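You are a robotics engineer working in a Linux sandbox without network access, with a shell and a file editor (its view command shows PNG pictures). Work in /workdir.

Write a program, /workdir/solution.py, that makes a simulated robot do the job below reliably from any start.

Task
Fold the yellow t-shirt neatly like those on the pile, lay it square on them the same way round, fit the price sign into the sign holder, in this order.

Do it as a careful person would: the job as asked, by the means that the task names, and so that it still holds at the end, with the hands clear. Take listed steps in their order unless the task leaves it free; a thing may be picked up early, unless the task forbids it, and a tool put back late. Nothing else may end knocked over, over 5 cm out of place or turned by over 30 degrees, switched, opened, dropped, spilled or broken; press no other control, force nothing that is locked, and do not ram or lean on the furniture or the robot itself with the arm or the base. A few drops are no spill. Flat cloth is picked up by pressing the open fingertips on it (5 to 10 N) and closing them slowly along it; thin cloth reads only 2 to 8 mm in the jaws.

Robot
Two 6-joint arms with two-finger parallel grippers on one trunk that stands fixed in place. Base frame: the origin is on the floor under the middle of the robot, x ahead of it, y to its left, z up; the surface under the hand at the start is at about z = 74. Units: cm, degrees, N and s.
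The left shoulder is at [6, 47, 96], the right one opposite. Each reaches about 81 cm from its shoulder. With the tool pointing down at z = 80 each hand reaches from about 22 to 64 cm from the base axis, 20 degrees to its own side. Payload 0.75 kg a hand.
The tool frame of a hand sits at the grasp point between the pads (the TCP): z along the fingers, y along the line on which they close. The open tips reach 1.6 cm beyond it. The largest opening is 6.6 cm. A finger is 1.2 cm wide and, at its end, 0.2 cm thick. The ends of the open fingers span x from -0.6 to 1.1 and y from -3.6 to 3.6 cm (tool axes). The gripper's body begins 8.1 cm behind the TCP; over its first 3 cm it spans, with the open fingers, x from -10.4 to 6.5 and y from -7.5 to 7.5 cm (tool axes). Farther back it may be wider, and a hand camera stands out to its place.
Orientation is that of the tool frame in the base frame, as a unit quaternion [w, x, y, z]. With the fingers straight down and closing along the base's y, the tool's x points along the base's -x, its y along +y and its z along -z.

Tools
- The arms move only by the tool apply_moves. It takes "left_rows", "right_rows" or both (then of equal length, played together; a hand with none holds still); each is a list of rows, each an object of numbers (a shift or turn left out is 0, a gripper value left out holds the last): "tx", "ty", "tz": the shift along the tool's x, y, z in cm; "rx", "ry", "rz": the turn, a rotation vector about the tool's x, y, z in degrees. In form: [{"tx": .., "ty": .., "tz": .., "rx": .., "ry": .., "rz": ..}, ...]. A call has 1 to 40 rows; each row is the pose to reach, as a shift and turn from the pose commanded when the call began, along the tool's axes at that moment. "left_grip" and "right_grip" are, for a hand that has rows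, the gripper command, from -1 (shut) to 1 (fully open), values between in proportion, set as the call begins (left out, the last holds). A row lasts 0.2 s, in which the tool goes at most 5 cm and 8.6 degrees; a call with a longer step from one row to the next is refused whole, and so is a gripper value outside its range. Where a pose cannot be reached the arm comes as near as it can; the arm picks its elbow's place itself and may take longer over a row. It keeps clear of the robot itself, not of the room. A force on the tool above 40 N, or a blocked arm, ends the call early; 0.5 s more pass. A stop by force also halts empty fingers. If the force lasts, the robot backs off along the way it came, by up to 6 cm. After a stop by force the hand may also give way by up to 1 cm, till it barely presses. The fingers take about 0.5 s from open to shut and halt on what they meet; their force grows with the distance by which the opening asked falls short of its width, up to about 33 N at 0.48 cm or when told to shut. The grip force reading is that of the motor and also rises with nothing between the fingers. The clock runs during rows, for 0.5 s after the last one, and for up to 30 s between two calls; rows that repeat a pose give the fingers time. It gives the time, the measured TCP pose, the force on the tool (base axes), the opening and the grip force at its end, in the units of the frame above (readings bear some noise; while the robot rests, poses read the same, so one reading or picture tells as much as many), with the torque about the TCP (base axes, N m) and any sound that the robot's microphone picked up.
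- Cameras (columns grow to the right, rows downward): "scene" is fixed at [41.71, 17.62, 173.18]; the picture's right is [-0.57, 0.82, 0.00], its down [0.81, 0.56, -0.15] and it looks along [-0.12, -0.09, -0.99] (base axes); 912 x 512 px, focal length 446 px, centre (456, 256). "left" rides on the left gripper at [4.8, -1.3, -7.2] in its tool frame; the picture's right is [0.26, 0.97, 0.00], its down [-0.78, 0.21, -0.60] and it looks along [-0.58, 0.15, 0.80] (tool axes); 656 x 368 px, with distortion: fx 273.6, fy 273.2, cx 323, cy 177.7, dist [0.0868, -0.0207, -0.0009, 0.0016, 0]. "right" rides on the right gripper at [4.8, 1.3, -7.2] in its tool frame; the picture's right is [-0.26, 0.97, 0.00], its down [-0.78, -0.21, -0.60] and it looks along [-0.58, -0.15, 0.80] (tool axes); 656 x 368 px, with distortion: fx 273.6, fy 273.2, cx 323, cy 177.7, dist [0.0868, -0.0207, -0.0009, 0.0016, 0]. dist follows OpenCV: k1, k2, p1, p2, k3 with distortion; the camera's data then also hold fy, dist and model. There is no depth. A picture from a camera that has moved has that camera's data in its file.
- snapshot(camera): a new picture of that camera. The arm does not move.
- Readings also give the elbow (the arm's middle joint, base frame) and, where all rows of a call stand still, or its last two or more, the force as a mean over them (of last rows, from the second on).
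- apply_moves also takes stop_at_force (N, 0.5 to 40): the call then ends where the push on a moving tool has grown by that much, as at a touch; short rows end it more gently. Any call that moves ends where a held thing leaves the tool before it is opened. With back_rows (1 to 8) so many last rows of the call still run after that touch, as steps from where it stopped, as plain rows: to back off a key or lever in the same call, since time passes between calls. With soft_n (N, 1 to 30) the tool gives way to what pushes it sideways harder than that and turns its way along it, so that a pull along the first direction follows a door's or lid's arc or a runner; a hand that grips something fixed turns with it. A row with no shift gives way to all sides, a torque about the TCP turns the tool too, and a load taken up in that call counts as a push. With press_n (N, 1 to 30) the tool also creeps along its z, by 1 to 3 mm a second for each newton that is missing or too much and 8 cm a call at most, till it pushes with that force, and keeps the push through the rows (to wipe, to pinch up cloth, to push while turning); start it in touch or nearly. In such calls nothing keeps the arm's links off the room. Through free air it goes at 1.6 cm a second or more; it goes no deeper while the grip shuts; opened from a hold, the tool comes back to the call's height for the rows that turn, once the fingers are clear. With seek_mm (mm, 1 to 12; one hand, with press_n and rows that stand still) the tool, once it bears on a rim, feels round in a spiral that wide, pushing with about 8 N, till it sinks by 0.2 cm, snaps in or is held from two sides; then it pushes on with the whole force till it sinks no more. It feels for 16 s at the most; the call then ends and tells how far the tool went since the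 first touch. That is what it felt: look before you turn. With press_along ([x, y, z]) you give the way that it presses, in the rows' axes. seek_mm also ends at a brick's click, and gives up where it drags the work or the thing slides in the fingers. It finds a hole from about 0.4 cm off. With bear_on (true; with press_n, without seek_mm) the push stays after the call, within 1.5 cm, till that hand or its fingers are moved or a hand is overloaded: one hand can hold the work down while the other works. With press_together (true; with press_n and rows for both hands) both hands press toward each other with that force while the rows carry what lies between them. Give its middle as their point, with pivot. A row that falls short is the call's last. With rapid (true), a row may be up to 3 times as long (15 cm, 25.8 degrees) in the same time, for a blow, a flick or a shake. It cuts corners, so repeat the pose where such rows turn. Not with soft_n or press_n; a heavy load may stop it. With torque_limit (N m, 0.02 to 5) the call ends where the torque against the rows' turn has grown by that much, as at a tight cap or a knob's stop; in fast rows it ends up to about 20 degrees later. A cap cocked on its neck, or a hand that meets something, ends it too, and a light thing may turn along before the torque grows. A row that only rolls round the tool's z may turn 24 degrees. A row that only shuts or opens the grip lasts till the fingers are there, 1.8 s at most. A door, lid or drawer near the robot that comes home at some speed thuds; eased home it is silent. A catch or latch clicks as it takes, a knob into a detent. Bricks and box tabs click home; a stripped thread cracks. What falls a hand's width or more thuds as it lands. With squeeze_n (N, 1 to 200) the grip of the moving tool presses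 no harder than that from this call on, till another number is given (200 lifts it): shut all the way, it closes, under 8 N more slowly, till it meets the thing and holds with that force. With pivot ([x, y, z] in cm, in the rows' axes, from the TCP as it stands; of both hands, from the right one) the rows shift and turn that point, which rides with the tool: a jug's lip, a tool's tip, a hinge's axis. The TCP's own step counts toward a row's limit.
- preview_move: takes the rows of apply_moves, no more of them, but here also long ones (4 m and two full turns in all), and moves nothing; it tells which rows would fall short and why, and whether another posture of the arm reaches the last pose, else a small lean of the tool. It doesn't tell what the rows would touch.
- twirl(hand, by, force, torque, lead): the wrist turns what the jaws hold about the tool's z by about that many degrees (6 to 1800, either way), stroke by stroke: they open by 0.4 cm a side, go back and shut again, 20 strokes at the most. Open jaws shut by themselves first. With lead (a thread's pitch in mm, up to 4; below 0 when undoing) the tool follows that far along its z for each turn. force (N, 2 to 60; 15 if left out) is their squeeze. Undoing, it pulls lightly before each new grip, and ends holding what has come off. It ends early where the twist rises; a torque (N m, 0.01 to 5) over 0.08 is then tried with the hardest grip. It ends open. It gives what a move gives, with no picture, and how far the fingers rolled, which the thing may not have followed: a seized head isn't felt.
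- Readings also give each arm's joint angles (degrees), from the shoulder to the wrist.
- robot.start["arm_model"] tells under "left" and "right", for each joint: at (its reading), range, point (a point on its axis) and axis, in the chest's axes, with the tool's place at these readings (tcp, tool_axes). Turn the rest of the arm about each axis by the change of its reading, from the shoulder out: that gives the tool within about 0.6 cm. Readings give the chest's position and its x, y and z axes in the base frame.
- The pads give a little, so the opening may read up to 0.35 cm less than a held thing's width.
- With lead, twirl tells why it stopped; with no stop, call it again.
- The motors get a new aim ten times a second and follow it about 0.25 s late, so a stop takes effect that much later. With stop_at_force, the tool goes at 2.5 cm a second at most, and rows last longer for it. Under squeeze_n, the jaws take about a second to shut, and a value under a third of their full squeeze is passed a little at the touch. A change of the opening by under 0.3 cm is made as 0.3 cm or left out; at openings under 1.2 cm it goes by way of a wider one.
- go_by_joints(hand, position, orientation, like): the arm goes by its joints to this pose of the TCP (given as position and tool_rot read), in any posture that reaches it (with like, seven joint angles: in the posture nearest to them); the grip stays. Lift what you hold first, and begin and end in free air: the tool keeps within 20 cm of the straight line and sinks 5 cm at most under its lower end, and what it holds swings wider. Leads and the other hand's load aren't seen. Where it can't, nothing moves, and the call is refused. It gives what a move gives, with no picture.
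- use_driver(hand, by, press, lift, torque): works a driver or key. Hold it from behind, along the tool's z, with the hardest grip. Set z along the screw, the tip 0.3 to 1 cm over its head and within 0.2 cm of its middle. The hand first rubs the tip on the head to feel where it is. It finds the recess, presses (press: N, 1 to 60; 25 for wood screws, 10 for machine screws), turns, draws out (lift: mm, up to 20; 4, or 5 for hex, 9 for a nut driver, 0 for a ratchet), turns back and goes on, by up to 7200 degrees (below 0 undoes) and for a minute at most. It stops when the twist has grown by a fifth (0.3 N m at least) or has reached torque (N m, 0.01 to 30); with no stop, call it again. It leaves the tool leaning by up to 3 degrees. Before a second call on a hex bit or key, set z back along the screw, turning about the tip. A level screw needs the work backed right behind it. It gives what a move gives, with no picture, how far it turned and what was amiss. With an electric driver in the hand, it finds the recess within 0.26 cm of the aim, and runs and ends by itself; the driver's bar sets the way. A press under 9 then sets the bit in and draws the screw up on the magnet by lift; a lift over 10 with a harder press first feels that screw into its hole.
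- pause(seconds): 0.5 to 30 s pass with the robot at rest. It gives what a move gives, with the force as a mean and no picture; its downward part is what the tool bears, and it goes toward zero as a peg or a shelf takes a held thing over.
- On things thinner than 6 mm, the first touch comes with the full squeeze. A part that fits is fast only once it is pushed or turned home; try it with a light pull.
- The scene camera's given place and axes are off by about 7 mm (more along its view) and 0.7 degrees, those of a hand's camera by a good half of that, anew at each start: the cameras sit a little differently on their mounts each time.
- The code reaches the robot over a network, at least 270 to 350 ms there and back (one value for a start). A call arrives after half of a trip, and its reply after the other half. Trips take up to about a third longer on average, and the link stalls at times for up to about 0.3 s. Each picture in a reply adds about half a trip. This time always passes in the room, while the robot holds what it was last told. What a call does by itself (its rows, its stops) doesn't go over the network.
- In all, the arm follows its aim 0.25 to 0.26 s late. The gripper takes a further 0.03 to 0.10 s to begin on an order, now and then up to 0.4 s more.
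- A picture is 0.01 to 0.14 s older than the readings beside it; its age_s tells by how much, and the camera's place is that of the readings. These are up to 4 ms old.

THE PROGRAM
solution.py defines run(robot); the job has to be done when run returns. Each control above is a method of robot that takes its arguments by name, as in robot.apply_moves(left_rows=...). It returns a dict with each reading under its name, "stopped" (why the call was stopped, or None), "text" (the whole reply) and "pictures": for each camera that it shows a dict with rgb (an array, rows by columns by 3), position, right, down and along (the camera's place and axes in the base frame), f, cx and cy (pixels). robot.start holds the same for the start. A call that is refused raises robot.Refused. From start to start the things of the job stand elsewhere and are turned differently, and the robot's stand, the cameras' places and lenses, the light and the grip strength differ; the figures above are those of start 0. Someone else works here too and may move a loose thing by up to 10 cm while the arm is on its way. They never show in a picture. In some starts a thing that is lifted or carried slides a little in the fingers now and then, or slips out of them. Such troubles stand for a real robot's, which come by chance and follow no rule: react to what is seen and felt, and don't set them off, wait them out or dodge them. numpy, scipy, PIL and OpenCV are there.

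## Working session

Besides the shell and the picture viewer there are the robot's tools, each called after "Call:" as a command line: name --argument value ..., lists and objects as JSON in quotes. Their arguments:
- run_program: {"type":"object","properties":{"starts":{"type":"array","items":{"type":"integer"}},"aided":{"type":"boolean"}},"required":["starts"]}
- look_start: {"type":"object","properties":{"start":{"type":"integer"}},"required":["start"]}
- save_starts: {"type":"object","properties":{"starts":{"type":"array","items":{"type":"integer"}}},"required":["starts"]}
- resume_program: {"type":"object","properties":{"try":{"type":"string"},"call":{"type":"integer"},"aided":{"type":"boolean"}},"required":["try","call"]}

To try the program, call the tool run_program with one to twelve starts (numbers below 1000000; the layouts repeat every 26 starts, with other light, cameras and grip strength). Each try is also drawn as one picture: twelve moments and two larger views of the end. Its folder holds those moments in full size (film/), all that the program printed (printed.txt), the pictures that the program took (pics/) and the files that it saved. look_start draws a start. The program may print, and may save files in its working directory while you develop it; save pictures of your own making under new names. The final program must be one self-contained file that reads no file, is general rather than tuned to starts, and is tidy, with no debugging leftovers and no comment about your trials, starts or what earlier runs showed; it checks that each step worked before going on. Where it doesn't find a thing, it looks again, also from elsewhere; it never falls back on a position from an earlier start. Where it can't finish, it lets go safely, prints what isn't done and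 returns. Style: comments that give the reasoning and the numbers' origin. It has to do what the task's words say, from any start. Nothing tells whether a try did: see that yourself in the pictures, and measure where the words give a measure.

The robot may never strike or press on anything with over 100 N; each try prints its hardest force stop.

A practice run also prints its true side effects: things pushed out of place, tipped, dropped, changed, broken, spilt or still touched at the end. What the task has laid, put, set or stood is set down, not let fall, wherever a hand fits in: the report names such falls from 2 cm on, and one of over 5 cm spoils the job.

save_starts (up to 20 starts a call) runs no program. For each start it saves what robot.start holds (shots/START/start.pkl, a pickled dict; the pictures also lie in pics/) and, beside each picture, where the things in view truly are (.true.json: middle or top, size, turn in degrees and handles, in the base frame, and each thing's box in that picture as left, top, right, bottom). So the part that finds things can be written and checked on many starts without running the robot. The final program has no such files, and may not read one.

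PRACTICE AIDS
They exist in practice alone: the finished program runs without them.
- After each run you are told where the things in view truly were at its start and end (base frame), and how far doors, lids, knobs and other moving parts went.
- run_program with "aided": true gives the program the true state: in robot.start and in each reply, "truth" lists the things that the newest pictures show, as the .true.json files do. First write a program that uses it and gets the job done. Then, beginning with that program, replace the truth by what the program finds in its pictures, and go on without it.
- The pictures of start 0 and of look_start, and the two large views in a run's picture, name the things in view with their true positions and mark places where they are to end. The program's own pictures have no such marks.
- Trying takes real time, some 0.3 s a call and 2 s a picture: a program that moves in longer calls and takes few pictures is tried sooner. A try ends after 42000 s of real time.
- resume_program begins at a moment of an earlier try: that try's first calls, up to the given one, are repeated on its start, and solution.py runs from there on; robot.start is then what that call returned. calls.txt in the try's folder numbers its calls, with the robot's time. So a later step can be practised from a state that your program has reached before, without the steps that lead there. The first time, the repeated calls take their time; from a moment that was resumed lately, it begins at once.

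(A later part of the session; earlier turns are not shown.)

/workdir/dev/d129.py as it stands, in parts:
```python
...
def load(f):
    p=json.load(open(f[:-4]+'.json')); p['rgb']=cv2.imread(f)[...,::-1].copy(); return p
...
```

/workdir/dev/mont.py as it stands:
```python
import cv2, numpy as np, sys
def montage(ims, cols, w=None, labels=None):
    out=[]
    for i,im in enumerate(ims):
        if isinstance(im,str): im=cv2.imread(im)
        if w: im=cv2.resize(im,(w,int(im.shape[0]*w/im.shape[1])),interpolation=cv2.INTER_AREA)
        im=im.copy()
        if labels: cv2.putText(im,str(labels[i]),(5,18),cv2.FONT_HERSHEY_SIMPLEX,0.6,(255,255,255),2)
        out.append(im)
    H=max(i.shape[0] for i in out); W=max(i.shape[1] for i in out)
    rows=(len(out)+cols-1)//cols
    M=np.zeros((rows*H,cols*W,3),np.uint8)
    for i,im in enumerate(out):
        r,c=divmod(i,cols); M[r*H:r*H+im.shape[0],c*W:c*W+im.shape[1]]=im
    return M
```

View /workdir/view/b.jpg

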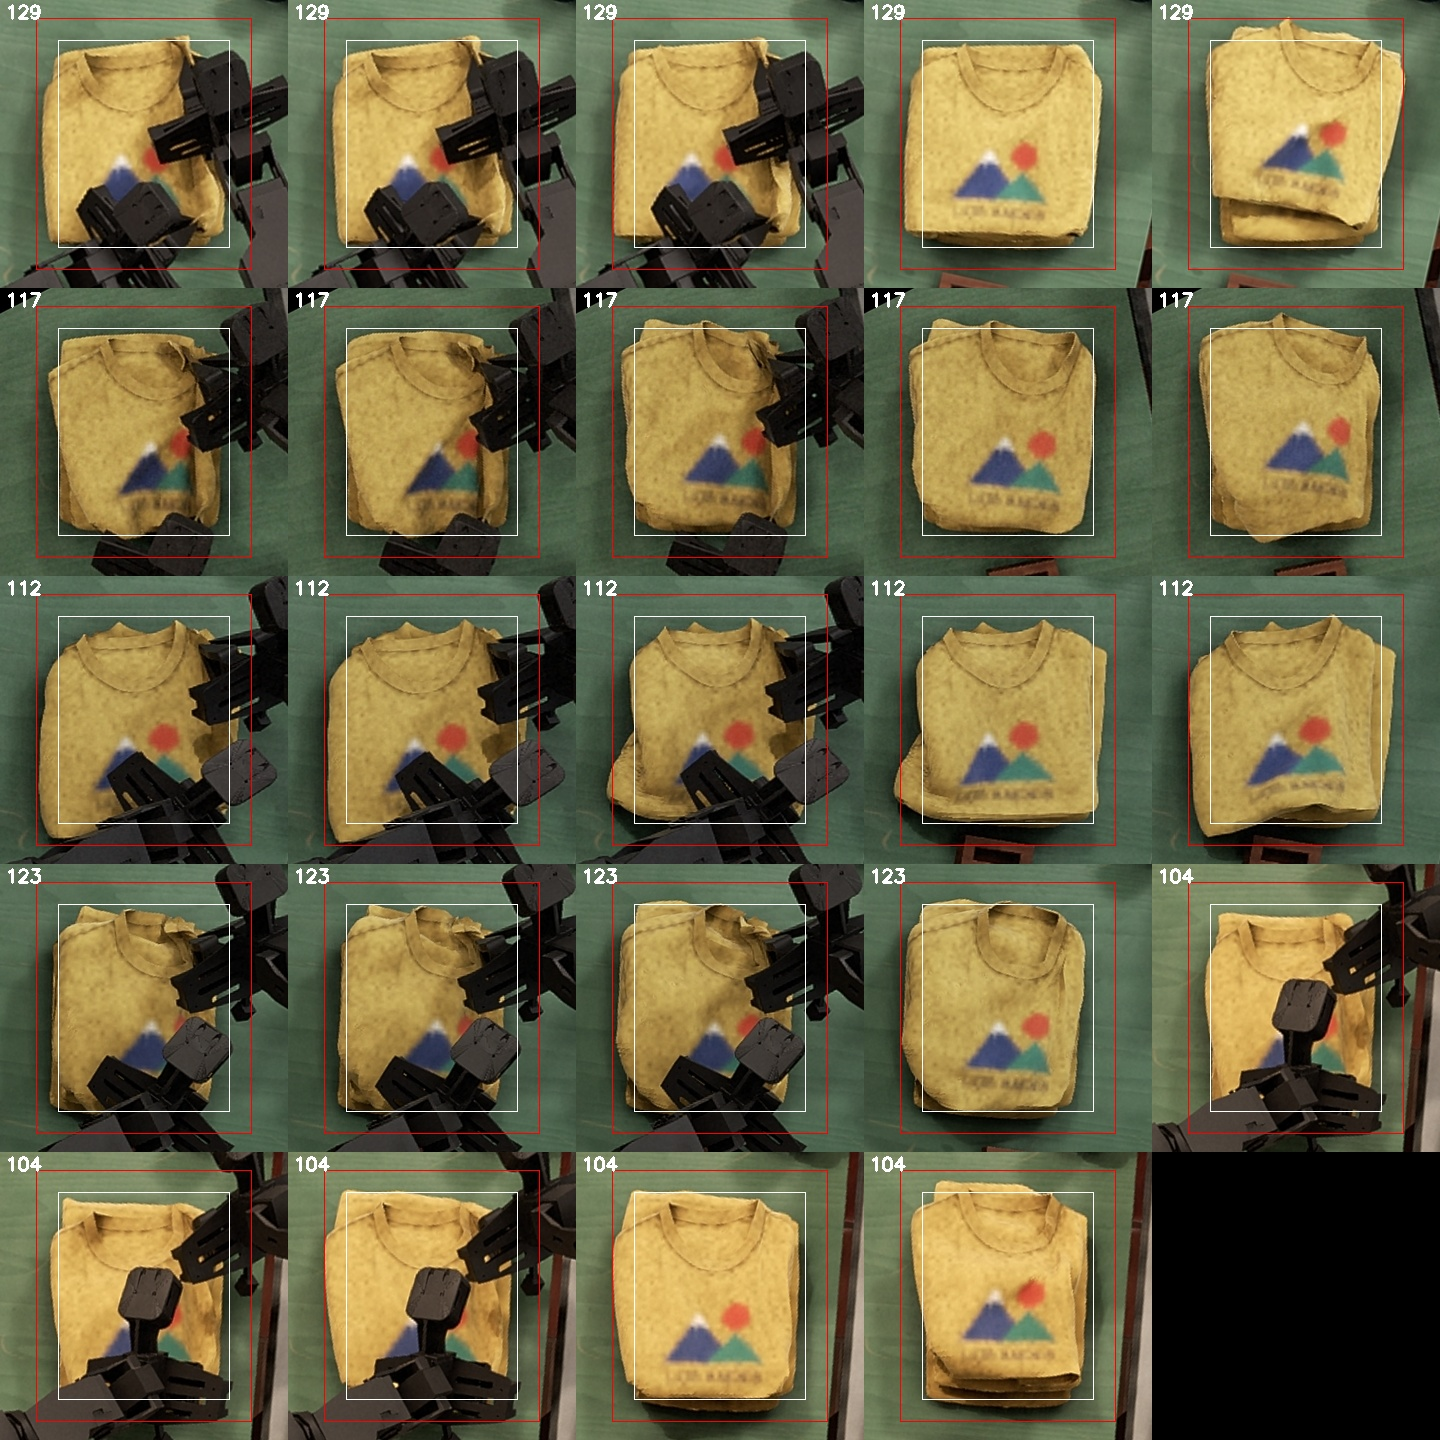

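View /workdir/view/a.jpg

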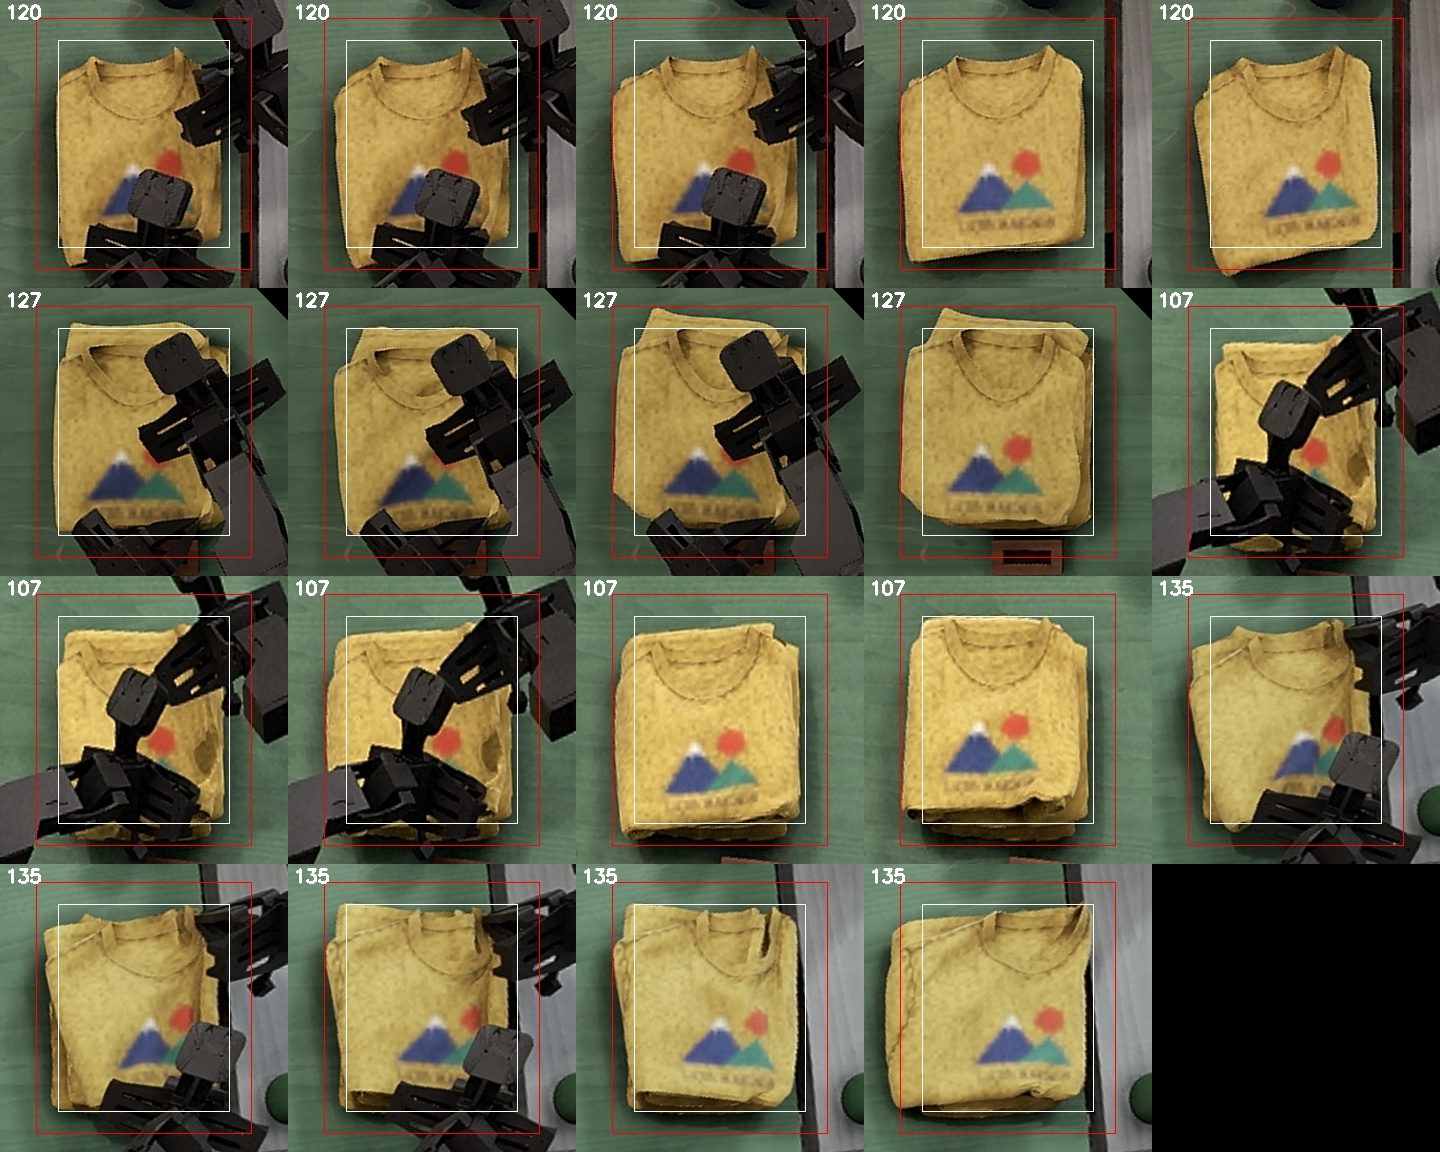

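```bash
cd /workdir && for n in 129 117 112 123 104 120 127 107 135; do echo "== $n"; grep -E '^(HELD AT|HEM|GRIP|REPINCH|CAL)|REL' runs/038_start$n/log.txt | tail -n +6 | cut -c1-175; done
```

```text
== 129
GRIP right [(0.37, 33.2)]
GRIP left [(0.37, 11.0), (0.31, 32.8)]
HELD AT [ 3.19 -7.96 78.71] [19.72 -7.56 78.59]
HEM 22.88 5.81 0.34 [-2.11 -0.94  5.58]
GRIP right [(0.51, 32.6)]
HEM 22.88 7.88 0.51 [-1.84 -1.38  5.63]
   REL [9.0, 5.2, 7.7, -6.3, -0.2, 2.7, -0.8, 0.2, 9.6, 1.5] [-9.7, -7.3, 11.1, -4.8, 9.8, 10.3, -11.4, 10.1] 82.9
   REL [9.0, 4.3, 7.8, -6.3, -0.1, 2.9, -0.4, -1.5, 9.5, 1.6] [-10.4, -7.3, 9.5, -6.8, 10.0, 9.9, -11.6, 9.8] 82.9
   REL [8.9, 5.5, 7.6, -6.3, 0.3, 3.5, 0.7, 0.8, 9.8, 1.4] [-10.3, -6.5, 9.4, -6.7, 10.3, 10.4, -10.5, 11.8] 83.0
   REL [9.1, 5.1, 7.5, -8.5, 0.7, 2.9, 0.8, 0.7, 9.5, -0.4] [-10.7, -8.0, 10.4, -8.4, 10.6, 9.5, -9.9, 11.5] 81.1
GRIP right [(0.78, 20.1)]
GRIP left [(0.0, 23.0)]
GRIP left [(0.1, 32.9)]
REPINCH [-8.08 -7.61 81.04] [ 7.14 -6.75 78.68] 0.1 0.75
   REL [12.2, 2.8, 8.1, -10.5, 3.7, 2.2, 6.9, 0.6, 11.9, -4.0] [-10.1, -7.0, 10.5, -12.0, 13.4, 7.1, -6.3, 9.1] 82.2
== 117
GRIP right [(0.42, 33.3)]
GRIP left [(0.22, 33.5)]
HELD AT [ 2.31 -7.67 79.2 ] [19.62 -7.25 79.07]
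HEM 14.19 6.88 0.38 [-2.24  0.26  6.09]
   REL [8.7, 1.1, 9.1, -5.4, 1.1, 3.8, 1.1, -0.1, 10.0, -0.5] [-10.3, -6.2, 9.4, -6.6, 10.1, 8.8, -9.9, 6.3] 83.5
   REL [9.2, 1.9, 8.6, -5.5, 1.4, 3.9, 1.4, 0.0, 10.2, -0.8] [-10.5, -6.1, 9.6, -7.0, 9.7, 9.0, -9.8, 6.7] 83.3
   REL [10.2, 2.1, 9.3, -2.8, 1.8, 4.7, 2.4, 1.9, 10.8, -1.7] [-10.3, -6.1, 10.0, -6.5, 12.7, 7.5, -7.6, 9.4] 82.4
   REL [10.2, 2.2, 9.6, -2.9, 1.8, 4.8, 2.4, 1.9, 11.3, -2.2] [-9.8, -8.0, 10.4, -7.8, 12.7, 7.5, -7.6, 9.7] 82.3
GRIP right [(0.38, 33.1)]
GRIP left [(0.13, 33.1)]
REPINCH [-9.76 -7.6  79.24] [ 6.52 -6.5  79.53] 0.13 0.38
   REL [5.3, -4.7, 8.8, -0.0, 1.8, 3.4, 4.8, 0.6, 11.7, -2.8] [-8.7, -7.4, 10.3, -7.6, 10.1, 10.3, -11.9, 4.6] 83.7
== 112
GRIP right [(0.23, 33.0)]
GRIP right [(0.53, 7.7), (0.4, 33.0)]
GRIP left [(0.46, 5.6), (0.32, 33.4)]
HELD AT [ 2.77 -7.95 78.69] [19.91 -7.73 79.31]
HEM 20.56 6.38 0.38 [-2.26 -0.48  6.94]
   REL [6.0, 3.1, 8.9, -4.0, -0.1, 4.0, -3.2, -1.0, 9.4, 1.8] [-9.3, -8.4, 8.5, -7.2, 7.3, 9.5, -13.0, 9.8] 83.4
   REL [5.6, 4.1, 9.1, -4.0, -0.2, 4.1, -2.3, -0.5, 9.3, 1.9] [-9.6, -8.1, 8.6, -7.1, 7.1, 9.6, -13.5, 10.2] 83.7
   REL [7.7, 2.0, 9.6, -4.3, 0.4, 4.0, -1.3, -0.1, 9.8, 1.5] [-9.4, -7.8, 8.9, -7.1, 8.3, 8.6, -9.3, 11.2] 83.5
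   REL [7.5, 2.2, 9.6, -4.2, 0.4, 4.0, -1.4, -0.1, 9.7, 1.7] [-9.9, -8.0, 9.3, -7.4, 10.2, 7.1, -9.8, 10.6] 82.0
GRIP right [(0.67, 11.8), (0.49, 29.3)]
GRIP left [(0.29, 32.5)]
REPINCH [-8.98 -7.27 79.6 ] [ 7.3  -6.75 79.52] 0.29 0.49
   REL [6.4, 4.5, 9.7, -3.6, 1.4, 5.6, -0.5, -0.4, 10.1, 2.1] [-10.0, -7.1, 9.2, -7.1, 7.7, 9.8, -12.9, 9.9] 83.0
== 123
GRIP left [(0.0, 20.0)]
GRIP right [(0.47, 5.0), (0.3, 24.6)]
GRIP left [(0.33, 4.6), (0.2, 24.9)]
GRIP right [(0.6, 11.8), (0.72, 6.3), (0.53, 25.2)]
GRIP left [(0.42, 4.2), (0.23, 24.6)]
HELD AT [ 3.12 -7.88 79.28] [20.16 -7.79 79.3 ]
HEM 11.56 0.31 0.53 [-2.36 -0.32  6.14]
   REL [8.3, -0.2, 9.3, -3.1, 1.5, 0.9, -0.8, 0.4, 11.2, -1.3] [-10.7, -4.6, 9.3, -6.7, 12.3, 6.2, -9.1, 8.1] 82.5
   REL [8.6, -0.4, 9.2, -2.9, 1.0, 1.5, -0.4, 0.4, 11.3, -1.6] [-10.9, -4.5, 9.3, -6.6, 12.5, 6.5, -8.3, 8.4] 82.6
   REL [10.6, 2.9, 9.8, -3.1, 2.2, 6.1, 1.6, 1.4, 11.4, -1.7] [-9.5, -5.8, 9.2, -6.4, 13.0, 8.2, -8.7, 8.9] 82.2
   REL [10.6, 2.9, 10.1, -3.2, 2.2, 6.1, 1.6, 1.4, 12.5, -1.5] [-10.0, -5.4, 8.3, -8.7, 12.9, 8.4, -8.7, 9.0] 82.2
GRIP right [(0.6, 25.3)]
GRIP left [(0.0, 19.3)]
GRIP left [(0.0, 18.9)]
GRIP left [(0.0, 20.1)]
== 104
GRIP right [(0.49, 4.4), (0.34, 26.8)]
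GRIP right [(0.38, 26.8)]
GRIP left [(0.27, 5.0), (0.19, 27.0)]
HELD AT [ 2.99 -8.03 78.76] [20.04 -7.59 79.36]
HEM 18.88 4.44 0.38 [-2.22 -0.43  6.34]
   REL [9.1, 0.5, 5.5, -2.0, -0.4, 2.7, -0.9, -1.7, 8.9, 1.2] [-10.6, -6.5, 9.8, -5.8, 10.5, 8.5, -11.3, 7.8] 82.3
   REL [10.3, 1.1, 6.9, -2.3, 0.3, 4.6, -0.9, -2.0, 8.8, 1.2] [-10.3, -6.9, 8.8, -6.9, 11.1, 8.9, -11.2, 7.8] 82.0
   REL [11.7, 4.4, 8.7, -2.5, 0.9, 5.7, 1.4, 0.1, 9.6, 1.0] [-10.6, -6.4, 9.0, -6.9, 12.3, 9.9, -9.4, 10.0] 82.1
   REL [11.7, 4.4, 8.7, -2.5, 0.9, 5.7, 1.4, 0.1, 9.7, 1.2] [-10.7, -6.6, 8.9, -8.2, 12.3, 9.7, -9.3, 10.2] 81.5
GRIP right [(0.68, 10.9), (0.53, 27.5)]
GRIP left [(0.0, 21.5)]
GRIP left [(0.11, 27.3)]
REPINCH [-8.6  -7.57 79.2 ] [ 6.67 -6.61 79.8 ] 0.11 0.49
   REL [12.6, -0.2, 8.4, -1.7, 1.3, 4.1, 5.3, -2.4, 11.2, 0.3] [-9.5, -7.2, 9.6, -7.9, 13.4, 7.8, -6.1, 8.9] 82.4
== 120
GRIP right [(0.43, 23.8)]
GRIP left [(0.49, 4.9), (0.29, 23.9)]
HELD AT [ 2.38 -7.95 79.41] [20.12 -7.82 79.15]
HEM 18.25 5.62 0.42 [-2.2  -0.15  6.35]
   REL [5.2, 0.3, 9.6, -4.3, 1.6, 3.9, -0.1, -0.0, 9.4, 0.8] [-10.5, -5.9, 8.8, -6.7, 7.7, 8.6, -13.1, 8.3] 82.0
   REL [5.1, 1.5, 9.9, -4.4, 1.3, 5.7, -0.5, -2.3, 9.3, 1.1] [-10.1, -5.9, 9.0, -6.6, 6.8, 10.0, -13.3, 8.6] 81.9
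   REL [5.8, 3.9, 10.3, -4.7, 2.8, 6.3, 0.8, 0.6, 9.7, 0.9] [-9.9, -5.7, 9.3, -6.8, 7.7, 10.8, -12.4, 10.6] 81.9
   REL [5.8, 3.9, 10.4, -4.7, 2.8, 6.4, 0.8, 0.6, 9.7, 1.0] [-9.8, -6.9, 9.0, -7.8, 7.7, 10.8, -12.3, 10.8] 81.1
GRIP right [(0.71, 17.7)]
GRIP left [(0.45, 14.7)]
REPINCH [-9.11 -7.07 79.35] [ 7.37 -6.62 79.4 ] 0.45 0.71
   REL [4.9, 2.0, 11.0, -4.3, 2.4, 6.3, 0.1, -1.3, 9.5, 0.6] [-9.5, -8.4, 9.7, -7.3, 6.4, 10.1, -14.2, 7.5] 81.3
== 127
GRIP right [(0.48, 8.5), (0.35, 31.4)]
GRIP left [(0.33, 3.7), (0.21, 31.4)]
HELD AT [ 3.3  -7.95 78.47] [20.02 -7.64 79.12]
HEM 29.44 5.56 0.34 [-2.28 -0.04  6.23]
   REL [9.5, 1.8, 9.0, -2.7, -1.0, 3.5, -1.1, 1.4, 9.3, 1.4] [-10.1, -6.9, 10.3, -6.4, 11.6, 8.6, -11.4, 9.2] 82.3
   REL [9.0, 1.8, 9.0, -2.7, -1.3, 4.5, -1.0, -1.4, 9.0, 1.5] [-10.2, -6.7, 10.1, -6.3, 11.0, 8.6, -11.4, 9.2] 82.1
   REL [10.9, 3.4, 10.3, -2.7, 0.2, 3.7, -0.3, 0.4, 10.4, 0.8] [-10.0, -6.0, 10.4, -6.9, 13.0, 8.7, -7.8, 11.2] 82.4
   REL [10.9, 3.4, 10.3, -2.7, 0.3, 3.9, -0.3, 0.4, 10.5, 1.0] [-10.1, -6.2, 10.7, -7.7, 12.9, 8.6, -7.0, 12.2] 82.2
GRIP right [(0.64, 5.7), (0.43, 27.5)]
GRIP left [(0.0, 23.9)]
GRIP left [(0.0, 24.4)]
GRIP left [(0.0, 24.2)]
== 107
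GRIP right [(0.48, 10.1), (0.4, 32.7)]
GRIP left [(0.29, 33.0)]
HELD AT [ 4.15 -8.1  79.14] [19.99 -7.6  79.03]
HEM 18.19 5.0 0.38 [-2.34 -0.49  6.5 ]
   REL [8.2, 0.1, 8.6, -3.4, -2.3, 3.5, -4.1, -0.4, 7.6, 1.1] [-11.2, -7.2, 8.6, -7.5, 9.5, 8.5, -13.1, 7.7] 82.2
   REL [8.2, 1.3, 8.6, -2.1, -2.2, 4.2, -4.8, -1.1, 7.5, 1.2] [-11.2, -7.2, 8.6, -6.7, 9.5, 9.1, -13.1, 8.4] 82.2
   REL [9.1, 10.0, 9.5, -2.7, -1.5, 5.2, -1.4, 2.3, 7.9, 1.5] [-10.9, -6.8, 8.6, -7.1, 9.3, 11.1, -12.6, 10.7] 82.3
   REL [9.1, 9.9, 9.5, -2.6, -1.5, 5.3, -1.4, 2.4, 7.9, 1.8] [-10.4, -7.6, 8.7, -7.1, 9.3, 11.3, -12.7, 10.8] 81.4
GRIP right [(0.67, 11.7), (0.44, 30.3)]
GRIP left [(0.46, 7.4), (0.27, 32.9)]
REPINCH [-8.4  -7.21 79.28] [ 6.13 -6.67 79.37] 0.27 0.44
   REL [9.7, 2.6, 9.8, -1.2, -1.3, 6.0, -1.9, -0.7, 9.3, 1.4] [-10.4, -5.9, 10.1, -5.9, 11.5, 10.0, -10.2, 11.5] 81.9
== 135
GRIP right [(0.45, 25.3)]
GRIP left [(0.49, 5.1), (0.29, 25.6)]
HELD AT [ 2.26 -7.85 79.25] [19.95 -7.76 78.46]
HEM 5.88 0.31 0.43 [-2.25  0.17  6.34]
   REL [7.8, 5.3, 9.7, -3.3, -1.7, 4.4, 0.1, -0.0, 8.4, -0.5] [-10.9, -5.9, 8.4, -6.8, 7.8, 10.2, -12.7, 7.2] 82.8
   REL [9.3, 4.9, 9.8, -3.3, -1.8, 4.5, -0.1, -1.7, 8.4, -0.8] [-11.0, -6.0, 8.8, -6.2, 8.2, 10.2, -11.8, 6.0] 83.1
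   REL [10.9, 6.4, 9.5, -2.4, -0.6, 5.9, 2.9, 1.1, 8.9, -2.4] [-11.7, -5.6, 8.8, -6.6, 11.1, 9.2, -9.9, 9.0] 82.2
   REL [10.9, 6.4, 9.6, -2.4, -0.5, 5.9, 2.9, 1.1, 8.8, -2.8] [-11.4, -6.7, 8.9, -8.3, 11.1, 9.2, -9.9, 9.2] 81.8
GRIP right [(0.7, 17.9)]
GRIP left [(0.53, 24.7)]
REPINCH [-8.53 -7.47 79.43] [ 8.08 -7.03 78.47] 0.53 0.7
   REL [9.0, 9.5, 10.2, -2.5, 0.4, 7.5, 0.8, 6.9, 9.3, -3.2] [-10.6, -7.5, 9.8, -8.2, 9.3, 10.8, -11.2, 10.2] 82.2
```

```bash
cd /workdir && python3 dev/pk.py 038 "129 117 112 123 104 120 127 107 135" "^HEM" 9 5; grep -E '^(PLAN|PILE|SURVEY)|drag' runs/038_start129/log.txt | cut -c1-200; grep PEEK runs/038_start117/log.txt runs/038_start120/log.txt | cut -d: -f2-
```

```text
SURVEY (44.1 -3.9 h89.2) (47.2 -17.5 h110.8) (64.1 -1.5 h22.4) edge 35.75
PLAN 16.49 Stroke(hand='right', start=array([63.26634415, -7.24837989,  0.        ]), shift=array([-4.5, -3. ,  0. ]), heading=np.float64(34.7665746616796), pile=(60.3 -4.6 h15.3))
[55 drag t=122.7 w=458] r [62.5 -8.  81.6] e[-0.3  0.1 -0.6] F[1 1 1] o6.6 g0.0 q[40  3 48 -6] 
[56 drag t=124.2 w=460] r [62.6 -8.2 79.4] e[-0.5 -0.1 -0.7] F[-8 -5  3] o6.6 g0.0 q[40  3 47 -6] 
[57 drag t=126.1 w=463] r [62.8 -8.1 79.2] e[-0.3  0.1 -0.9] F[-5 -3  6] o6.6 g0.1 q[40  4 46 -6] 
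[58 drag t=128.3 w=468] r [ 59. -11.  79.] e[ 0.8  0.  -0.2] F[9 6 9] o6.6 g0.1 q[68 -4 29  8] 
[59 drag t=129.6 w=470] r [ 57.9 -11.5  83. ] e[-1.1 -0.5 -4. ] F[ 0  1 -3] o6.6 g0.0 q[66 -4 39  6] 
PILE want (60.3 -4.6 h15.3) got (60.7 -4.6 h16.6) 12.41
PLAN 13.82 Stroke(hand='left', start=array([53.53564774, -1.48101833,  0.        ]), shift=array([1.5, 1.5, 0. ]), heading=np.float64(-45.5641103451482), pile=(62.0 -3.6 h12.3))
[65 drag t=147.4 w=492] l [53.2 -0.4 81.6] e[-0.1  0.2 -0.7] F[ 2 -3  1] o6.6 g0.1 q[38  1 56  4] 
[66 drag t=148.9 w=493] l [53.2 -0.4 79.5] e[-0.2  0.4 -0.7] F[-4  4  3] o6.6 g0.0 q[38  1 54  4] 
[67 drag t=150.8 w=497] l [53.4 -0.6 79.3] e[-0.   0.2 -0.9] F[-6  6  8] o6.6 g0.1 q[38  1 53  4] 
[68 drag t=153.1 w=501] l [54.  -0.4 79.2] e[-1.  -1.4 -0.2] F[-3 -2 10] o6.53 g0.0 q[39  4 52 -4] 
[69 drag t=154.4 w=503] l [54.2  1.1 83.3] e[ 0.3  1.6 -3.9] F[-1  2 -1] o6.6 g0.1 q[38  4 58 -4] 
PILE want (62.0 -3.6 h12.3) got (61.4 -4.3 h12.2) 17.28
PLAN 15.46 None
PEEK [ 10.   -3.9 112.5] 9.2,-7.0,90.0 11.8,-4.3,107.2 1.4,-8.3,99.8 -0.4,-1.2,84.0 10.8,-0.0,107.5
PEEK [  8.6  -5.7 110. ] 7.8,-8.6,87.2 10.2,-7.3,105.1 1.0,-8.9,97.2 -0.8,-1.7,80.8 9.9,-2.2,104.6
PEEK [  8.8  -2.5 105.7] 10.8,-6.0,82.8 9.4,-3.1,100.2 3.8,-5.5,92.0 3.6,-1.4,78.3 11.0,1.2,100.5
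PEEK [  8.7   2.  100.4] 8.0,-1.5,78.3 9.1,2.2,94.8 0.7,-0.3,87.5 1.0,-0.5,78.3 10.1,5.9,95.3
PEEK [ 8.9  6.8 96.7] 8.6,-1.4,78.5 9.7,7.6,91.3 1.1,4.3,83.1 1.0,-0.4,78.3 10.1,10.9,91.9
PEEK [ 8.9 10.8 91.9] 8.5,-1.1,78.3 10.1,11.8,86.6 1.1,6.8,79.2 1.0,-0.4,78.3 9.9,15.1,87.3
PEEK [ 8.8 10.8 91.3] 8.5,-1.0,78.3 10.1,12.0,86.3 1.0,6.8,79.2 1.0,-0.4,78.3 9.9,15.1,87.0
PEEK [ 8.1  8.  87.4] 8.7,1.7,78.3 8.5,8.9,81.7 -0.7,7.6,79.6 1.1,-0.1,78.3 9.2,12.2,82.8
PEEK [ 8.7  3.3 86.6] 8.7,1.7,78.3 9.5,2.2,81.3 -0.4,7.0,79.4 1.0,0.0,78.3 10.3,7.8,81.9
PEEK [ 7.8 -3.1 82.3] 8.6,1.3,78.3 9.3,-3.9,79.4 0.6,4.8,79.8 1.1,-0.1,78.2 10.0,1.3,79.0
PEEK [ 7.6 -5.4 80.5] 8.7,1.1,78.3 9.1,-5.4,79.2 1.1,3.9,79.6 1.1,-0.1,78.3 10.0,-0.5,79.0
PEEK [ 7.6 -5.4 80.6] 8.7,1.1,78.3 9.1,-5.4,79.2 1.1,3.8,79.7 1.1,-0.1,78.3 10.0,-0.5,79.0
PEEK [ 10.5  -4.2 113.3] 7.0,-3.3,89.0 12.4,-4.8,108.1 3.3,-10.4,98.8 -0.6,-1.9,84.3 11.3,-1.5,107.8
PEEK [  9.4  -5.4 110.3] 7.0,-3.8,85.4 11.1,-6.5,105.3 3.1,-11.6,95.8 -0.4,-1.2,80.3 10.5,-2.7,104.3
PEEK [  9.4  -2.6 104.4] 5.9,-2.8,79.9 10.7,-3.6,99.5 2.7,-8.6,90.2 0.5,-0.5,78.3 10.3,-0.2,98.4
PEEK [  9.4   2.2 101.2] 5.3,0.2,78.3 10.8,1.7,96.2 2.3,-3.2,86.8 0.1,-0.2,78.2 10.4,4.8,95.6
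PEEK [ 9.4  6.7 96.5] 5.1,0.2,78.3 10.8,6.6,91.2 1.9,2.1,81.8 0.0,-0.1,78.3 10.4,9.3,90.9
PEEK [ 9.3 10.7 91.6] 4.9,0.3,78.3 11.2,11.0,86.3 2.4,4.4,79.3 -0.1,-0.1,78.3 10.6,13.4,86.5
PEEK [ 9.4 10.9 91.6] 4.9,0.3,78.3 11.2,11.1,86.2 2.3,4.4,79.4 -0.1,-0.1,78.3 10.6,13.6,86.5
PEEK [ 9.1  7.9 88.1] 4.9,1.0,78.3 10.1,7.8,82.6 1.4,4.8,79.4 0.0,-0.0,78.3 9.4,12.8,83.7
PEEK [ 9.1  3.5 85.9] 4.9,1.0,78.3 10.2,3.0,81.5 1.4,4.8,79.2 0.0,-0.1,78.3 9.7,8.4,81.2
PEEK [ 8.6 -3.1 82.4] 5.2,0.5,78.3 9.4,-2.9,78.3 1.5,4.0,79.1 -0.1,-0.0,78.2 9.4,3.2,80.2
PEEK [ 8.2 -5.5 80.5] 5.2,0.3,78.3 9.6,-4.3,78.4 1.6,3.9,79.1 -0.1,-0.0,78.2 9.4,0.9,79.2
PEEK [ 8.2 -5.6 80.6] 5.2,0.3,78.3 9.6,-4.3,78.5 1.6,3.9,79.1 -0.1,-0.0,78.2 9.4,0.8,79.2
```

```bash
cd /workdir && grep -h '^STATE first' runs/038_start{129,117,112,123,104,120,127,107,135}/log.txt | cut -c1-520; python3 - <<'E'
import json
for t in json.load(open('/workdir/shots/19/pics/000_scene.true.json'))['things']:
    if 'shirt' in t['name']: print(t)
E
cat dev/pm.py; tail -30 runs/038_start122/log.txt | cut -c1-220
```

```text
STATE first {'name': 'yellow t-shirt', 'centre': [60.4, -3.4, 78.9], 'corners': [[52.6, -14.4, 80.1], [73.3, -10.3, 78.3], [69.8, 7.2, 78.2], [49.3, 4.9, 78.3]], 'top_z': 81.1, 'own_corners': [[69.2, 2.6, 78.3], [70.5, -11.0, 78.6], [61.5, -1.3, 79.2], [62.0, -3.4, 78.5]], 'lies_open': 0.31, 'neck': [70.8, -2.7, 78.8]}
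STATE first {'name': 'yellow t-shirt', 'centre': [56.8, -3.9, 79.5], 'corners': [[65.1, -14.4, 79.0], [70.3, 0.1, 76.8], [50.8, 6.3, 81.5], [45.2, -10.7, 80.4]], 'top_z': 82.3, 'own_corners': [[66.8, -4.6, 78.4], [65.2, -9.5, 79.0], [59.1, -0.4, 79.8], [59.1, -3.3, 78.8]], 'lies_open': 0.29, 'neck': [67.0, -9.1, 79.6]}
STATE first {'name': 'yellow t-shirt', 'centre': [47.1, -10.3, 79.2], 'corners': [[40.1, -21.1, 80.6], [58.9, -17.3, 79.0], [57.4, -2.9, 79.9], [37.1, -2.8, 78.4]], 'top_z': 82.0, 'own_corners': [[55.6, -8.2, 78.3], [58.7, -14.1, 78.3], [48.3, -7.6, 79.7], [47.2, -11.9, 78.3]], 'lies_open': 0.27, 'neck': [57.8, -8.3, 78.8]}
STATE first {'name': 'yellow t-shirt', 'centre': [55.5, -6.9, 79.5], 'corners': [[45.9, -15.7, 79.6], [64.5, -16.4, 78.9], [66.6, 1.2, 76.1], [45.2, -1.3, 79.4]], 'top_z': 82.2, 'own_corners': [[65.1, -4.6, 78.3], [65.5, -10.7, 78.6], [56.4, -2.6, 79.3], [56.4, -7.4, 78.7]], 'lies_open': 0.29, 'neck': [67.6, -8.7, 79.2]}
STATE first {'name': 'yellow t-shirt', 'centre': [51.1, -1.3, 79.4], 'corners': [[41.8, -10.6, 80.4], [61.5, -10.6, 78.4], [63.4, 7.5, 77.2], [41.8, 6.2, 78.9]], 'top_z': 81.5, 'own_corners': [[63.2, 2.2, 78.3], [60.8, -4.9, 78.3], [52.3, 2.6, 79.2], [53.3, -3.0, 78.3]], 'lies_open': 0.29, 'neck': [61.5, -1.2, 79.1]}
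STATE first {'name': 'yellow t-shirt', 'centre': [53.2, -3.0, 79.0], 'corners': [[44.9, -12.2, 79.0], [63.7, -13.0, 78.3], [62.3, 5.6, 77.3], [42.3, 5.5, 77.6]], 'top_z': 81.1, 'own_corners': [[60.5, -1.3, 78.3], [65.1, -9.9, 78.4], [57.5, 1.2, 79.1], [55.5, -4.7, 78.3]], 'lies_open': 0.28, 'neck': [64.4, -4.2, 79.0]}
STATE first {'name': 'yellow t-shirt', 'centre': [58.5, -5.7, 79.5], 'corners': [[69.2, -15.8, 78.6], [71.6, 0.5, 76.6], [51.8, 4.3, 80.2], [48.4, -14.1, 80.4]], 'top_z': 82.2, 'own_corners': [[69.6, -4.7, 78.2], [68.9, -10.8, 78.3], [59.0, -4.1, 80.0], [58.3, -7.6, 78.3]], 'lies_open': 0.29, 'neck': [69.1, -7.1, 79.3]}
STATE first {'name': 'yellow t-shirt', 'centre': [52.0, -6.4, 78.9], 'corners': [[45.0, -17.2, 79.4], [63.9, -14.6, 78.3], [62.4, 3.8, 76.1], [40.6, 0.8, 79.2]], 'top_z': 81.4, 'own_corners': [[62.4, 2.4, 76.3], [64.2, -10.0, 78.3], [52.4, -3.4, 78.9], [52.8, -6.3, 79.1]], 'lies_open': 0.3, 'neck': [62.1, -5.8, 78.8]}
STATE first {'name': 'yellow t-shirt', 'centre': [57.1, -5.7, 79.4], 'corners': [[66.0, -15.6, 79.6], [69.8, 1.6, 77.7], [48.9, 3.5, 79.8], [45.9, -12.2, 78.9]], 'top_z': 81.8, 'own_corners': [[69.3, -1.2, 77.6], [67.2, -9.8, 78.3], [57.9, -0.6, 79.6], [60.9, -5.7, 78.2]], 'lies_open': 0.28, 'neck': [66.4, -10.1, 80.9]}
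{'name': 'yellow t-shirt', 'centre': [60.5, 17.1, 77.2], 'corners': [[65.3, 5.3, 74.6], [66.9, 22.3, 79.8], [53.6, 27.1, 74.4], [51.3, 14.9, 75.3]], 'top_z': 84.4, 'own_corners': [[52.3, 16.2, 74.2], [59.3, 17.6, 74.2], [64.7, 6.5, 74.1], [55.3, 24.9, 74.1]], 'lies_open': 0.19, 'neck': [68.1, 14.2, 74.5], 'box': [533, 134, 638, 240]}
{'name': 'folded yellow t-shirt', 'centre': [57.4, -16.0, 77.1], 'size': [18.9, 22.9, 2.1], 'yaw': -83.0, 'tilt': 0, 'foot_top_z': [76.1, 78.2], 'box': [530, 298, 663, 418]}
{'name': 'folded yellow t-shirt', 'centre': [57.5, -15.3, 75.0], 'size': [18.9, 22.9, 2.1], 'yaw': -86.0, 'tilt': 0, 'foot_top_z': [73.8, 76.2], 'box': [526, 299, 623, 413]}
import sys,glob,re; sys.path.insert(0,'/workdir/dev')
from pk import *
for run in sys.argv[1:]:
  for d in sorted(glob.glob(f'/workdir/runs/{run}_start*')):
    lines,get=shots(d); v=get('^STATE laid')
    if not v: continue
    x=nums(next(l for l in lines if l.startswith('DOUBLED PLAN'))); F=Place(vec(x[0],x[1],0),x[2]); P=Place(F(10.9,-(3.2 if run>='034' else 4.8)),F.heading)
    pr=fit(v,PACKET_LOOK,around(P,4,12),(2,1,.5))
    z=PILE_TOP+1
    blob=blob_near(v,'cloth',z,P.origin,10); own=P.to_own(blob)[:,:2]
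    lo,hi=np.percentile(own,[.2,99.8],axis=0)
    print(run,d[-2:],'print',P.to_own(pr.origin)[:2].round(1),round(pr.heading-P.heading),[round(float(o.match(v,pr,1)[1]),2) for o in PACKET_LOOK],'near %.1f far %.1f right %.1f left %.1f'%(-lo[0]-11.45,hi[0]-11.45,-lo[1]-9.45,hi[1]-9.45),'seen %.2f'%v.sees(P.to_base(Likeness.POINTS)).mean())
[80 pinch t=172.8 w=524] l [52.9 36.3 78.3] e[ 0.  0. -0.] F[1 0 2] o3.98 g0.1 q[86 -1 55 88] | r [45.1  9.  77.4] e[-0.4 -0.3 -0.9] F[-2 -3  1] o3.96 g0.0 q[ 48  24  38 -39] 
[81 pinch t=174.3 w=538] l [52.8 36.3 76. ] e[-0.1  0.1 -0.2] F[ 0 -1  1] o3.98 g0.0 q[86 -1 53 88] | r [45.6  9.4 75.8] e[-0.3 -0.2 -0.4] F[-5 -8  6] o3.98 g0.4 q[ 44  24  38 -40] 
[82 pinch t=176.1 w=574] l [53.  36.2 75.8] e[ 0.1  0.  -0.4] F[-2  0 12] o4.03 g1.0 q[86 -1 52 88] 
[83 pinch t=178.1 w=612] l [53.  36.3 75.8] e[-0.  0. -0.] F[-3  0  8] o1.08 g0.8 q[86 -1 52 88] 
[84 shut_on_cloth t=179.6 w=640] l [53.  36.3 75.8] e[0.  0.  0.3] F[-2  1 10] o0.24 g26.9 q[86 -1 52 88] 
GRIP left [(0.24, 26.9)]
[85 pinch t=181.4 w=676] r [45.7  9.4 75.8] e[-0.3 -0.2 -0.4] F[-4 -6  6] o4.01 g0.9 q[ 44  24  38 -40] 
[86 pinch t=182.9 w=708] r [45.3  9.6 75.7] e[-0.3  0.2 -0.1] F[-3 -2  7] o1.18 g1.3 q[ 44  24  38 -40] 
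[87 shut_on_cloth t=184.4 w=741] r [45.3  9.7 75.7] e[-0.   0.   0.3] F[-5 -5  6] o0.29 g3.3 q[ 44  25  38 -40] 
[88 shut_on_cloth t=187.2 w=790] r [45.7  9.6 75.7] e[ 0.3 -0.   0.3] F[-1 -1  3] o0.24 g22.5 q[ 44  25  37 -40] 
[89 shut_on_cloth t=188.2 w=804] r [45.8  9.6 75.7] e[ 0.4 -0.   0.3] F[-2  0  7] o0.24 g24.0 q[ 44  25  37 -40] 
GRIP right [(0.29, 3.3), (0.24, 24.0)]
[90 carry t=193.9 w=910] l [70.3 32.4 93. ] e[-0.2 -0.1 -4.2] F[-1  0 -3] o0.24 g26.3 q[38 -1 65  0] | r [61.2 -9.4 93.6] e[-0.1 -0.1 -3.6] F[ 2  3 -1] o0.24 g24.4 q[36  0 64  0] 
FLAT PLAN (42.6 39.1 h-55.0)
[91 carry t=197.1 w=944] l [ 66.2  41.3 114.2] e[ 0.9 -0.2 -3.4] F[-1  0 -3] o0.24 g27.0 q[35 -1 76  0] | r [ 29.   15.9 117.6] e[ 0.5 -0.3 -0.6] F[-2 -7 -3] o0.24 g24.0 q[38  0 50  0] 
[92 spread t=200.9 w=997] l [ 61.1  48.9 114.6] e[ 1.  -0.  -2.7] F[7 0 3] o0.24 g27.1 q[37 -1 89  0] | r [ 23.8  23.2 118. ] e[ 0.5 -0.3 -0.6] F[0 2 2] o0.24 g24.0 q[37 -1 26  0] 
[93 carry t=203.1 w=1033] l [ 58.7  51.2 114. ] e[ 0.4 -0.1 -1.2] F[-6 -1 -4] o0.24 g26.7 q[36 -1 96  0] | r [ 22.1  25.8 115.7] e[ 0.6 -0.2 -1.1] F[-1 -9 -2] o0.24 g24.6 q[35  0 19  0] 
[94 carry t=208.2 w=1105] l [75.  27.3 80.8] e[-0.3  0.3 -0.8] F[ 0 -1  1] o0.24 g26.8 q[40 -1 35  0] | r [38.4  1.4 78.5] e[-0.2 -0.5 -2.1] F[ 2  5 -1] o0.24 g24.2 q[67  0 50  0] 
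[95 release t=209.4 w=1127] l [75.  27.2 80.7] e[-0.2  0.3 -0.9] F[2 0 0] o4.03 g0.0 q[40 -1 34  0] | r [38.4  1.3 78.5] e[-0.2 -0.5 -2.1] F[ 1  2 -2] o4.03 g0.0 q[67  0 50  0] 
[96 release t=210.9 w=1137] l [74.7 27.2 85.9] e[-0.6  0.3 -4.6] F[ 0 -1 -2] o4.03 g0.0 q[34 -1 46  0] | r [38.3  1.2 86.4] e[-0.2 -0.7 -3.2] F[ 0  1 -2] o4.03 g0.0 q[62  0 62  0] 
[97 park t=212.1 w=1138] l [75.2 27.1 91.6] e[-0.1  0.2 -4.4] F[ 9 -3  0] o4.03 g0.2 q[35 -1 46  0] | r [38.5  1.5 92.8] e[-0.1 -0.3 -3.3] F[ 0 -1 -2] o4.03 g0.1 q[54  0 73  0] 
[98 park t=214.4 w=1140] l [ 32.6  62.3 109.2] e[ 0.5  0.1 -0.8] F[4 2 2] o4.03 g0.2 q[94 -1 96  0] 
[99 park t=217.1 w=1142] r [ 32.4 -61.9 109.1] e[ 0.5 -0.2 -0.9] F[ 4 -1  2] o4.03 g0.1 q[95  0 96  0] 
  snap 100 scene ('own', [[51.9, 39.4, 74.2], [33.7, 32.3, 66.3], [37.8, 1.7, 74.5], [77.5, 27.7, 74.1]], [53.0, 22.2, 74.2], 76.9)
FLAT (55.3 20.9 h-55.0) (42.8 35.6 h-51.6) 1.0 0.33236986 0.8 [19.21 -0.34 20.37  1.29]
[101 views t=220.5 w=1146] l [ 31.2  37.1 111.4] e[-0.1  0.2 -0.7] F[-2  0 -2] o6.6 g0.1 q[102  -1  91   0] 
  snap 102 left ([39.4, -10.6, 76.5], -86.0, 0)
[103 park t=223.1 w=1148] l [ 31.9  62.  109.6] e[-0.2 -0.2 -0.4] F[-3 -1 -3] o6.6 g0.0 q[95 -1 96  0] 
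FLAT (55.3 20.9 h-55.0) (41.1 37.2 h-50.8) 0.78 0.44827902 0.85 [19.81  1.02 21.2   2.63]
TROUBLE the shirt does not lie spread out
```

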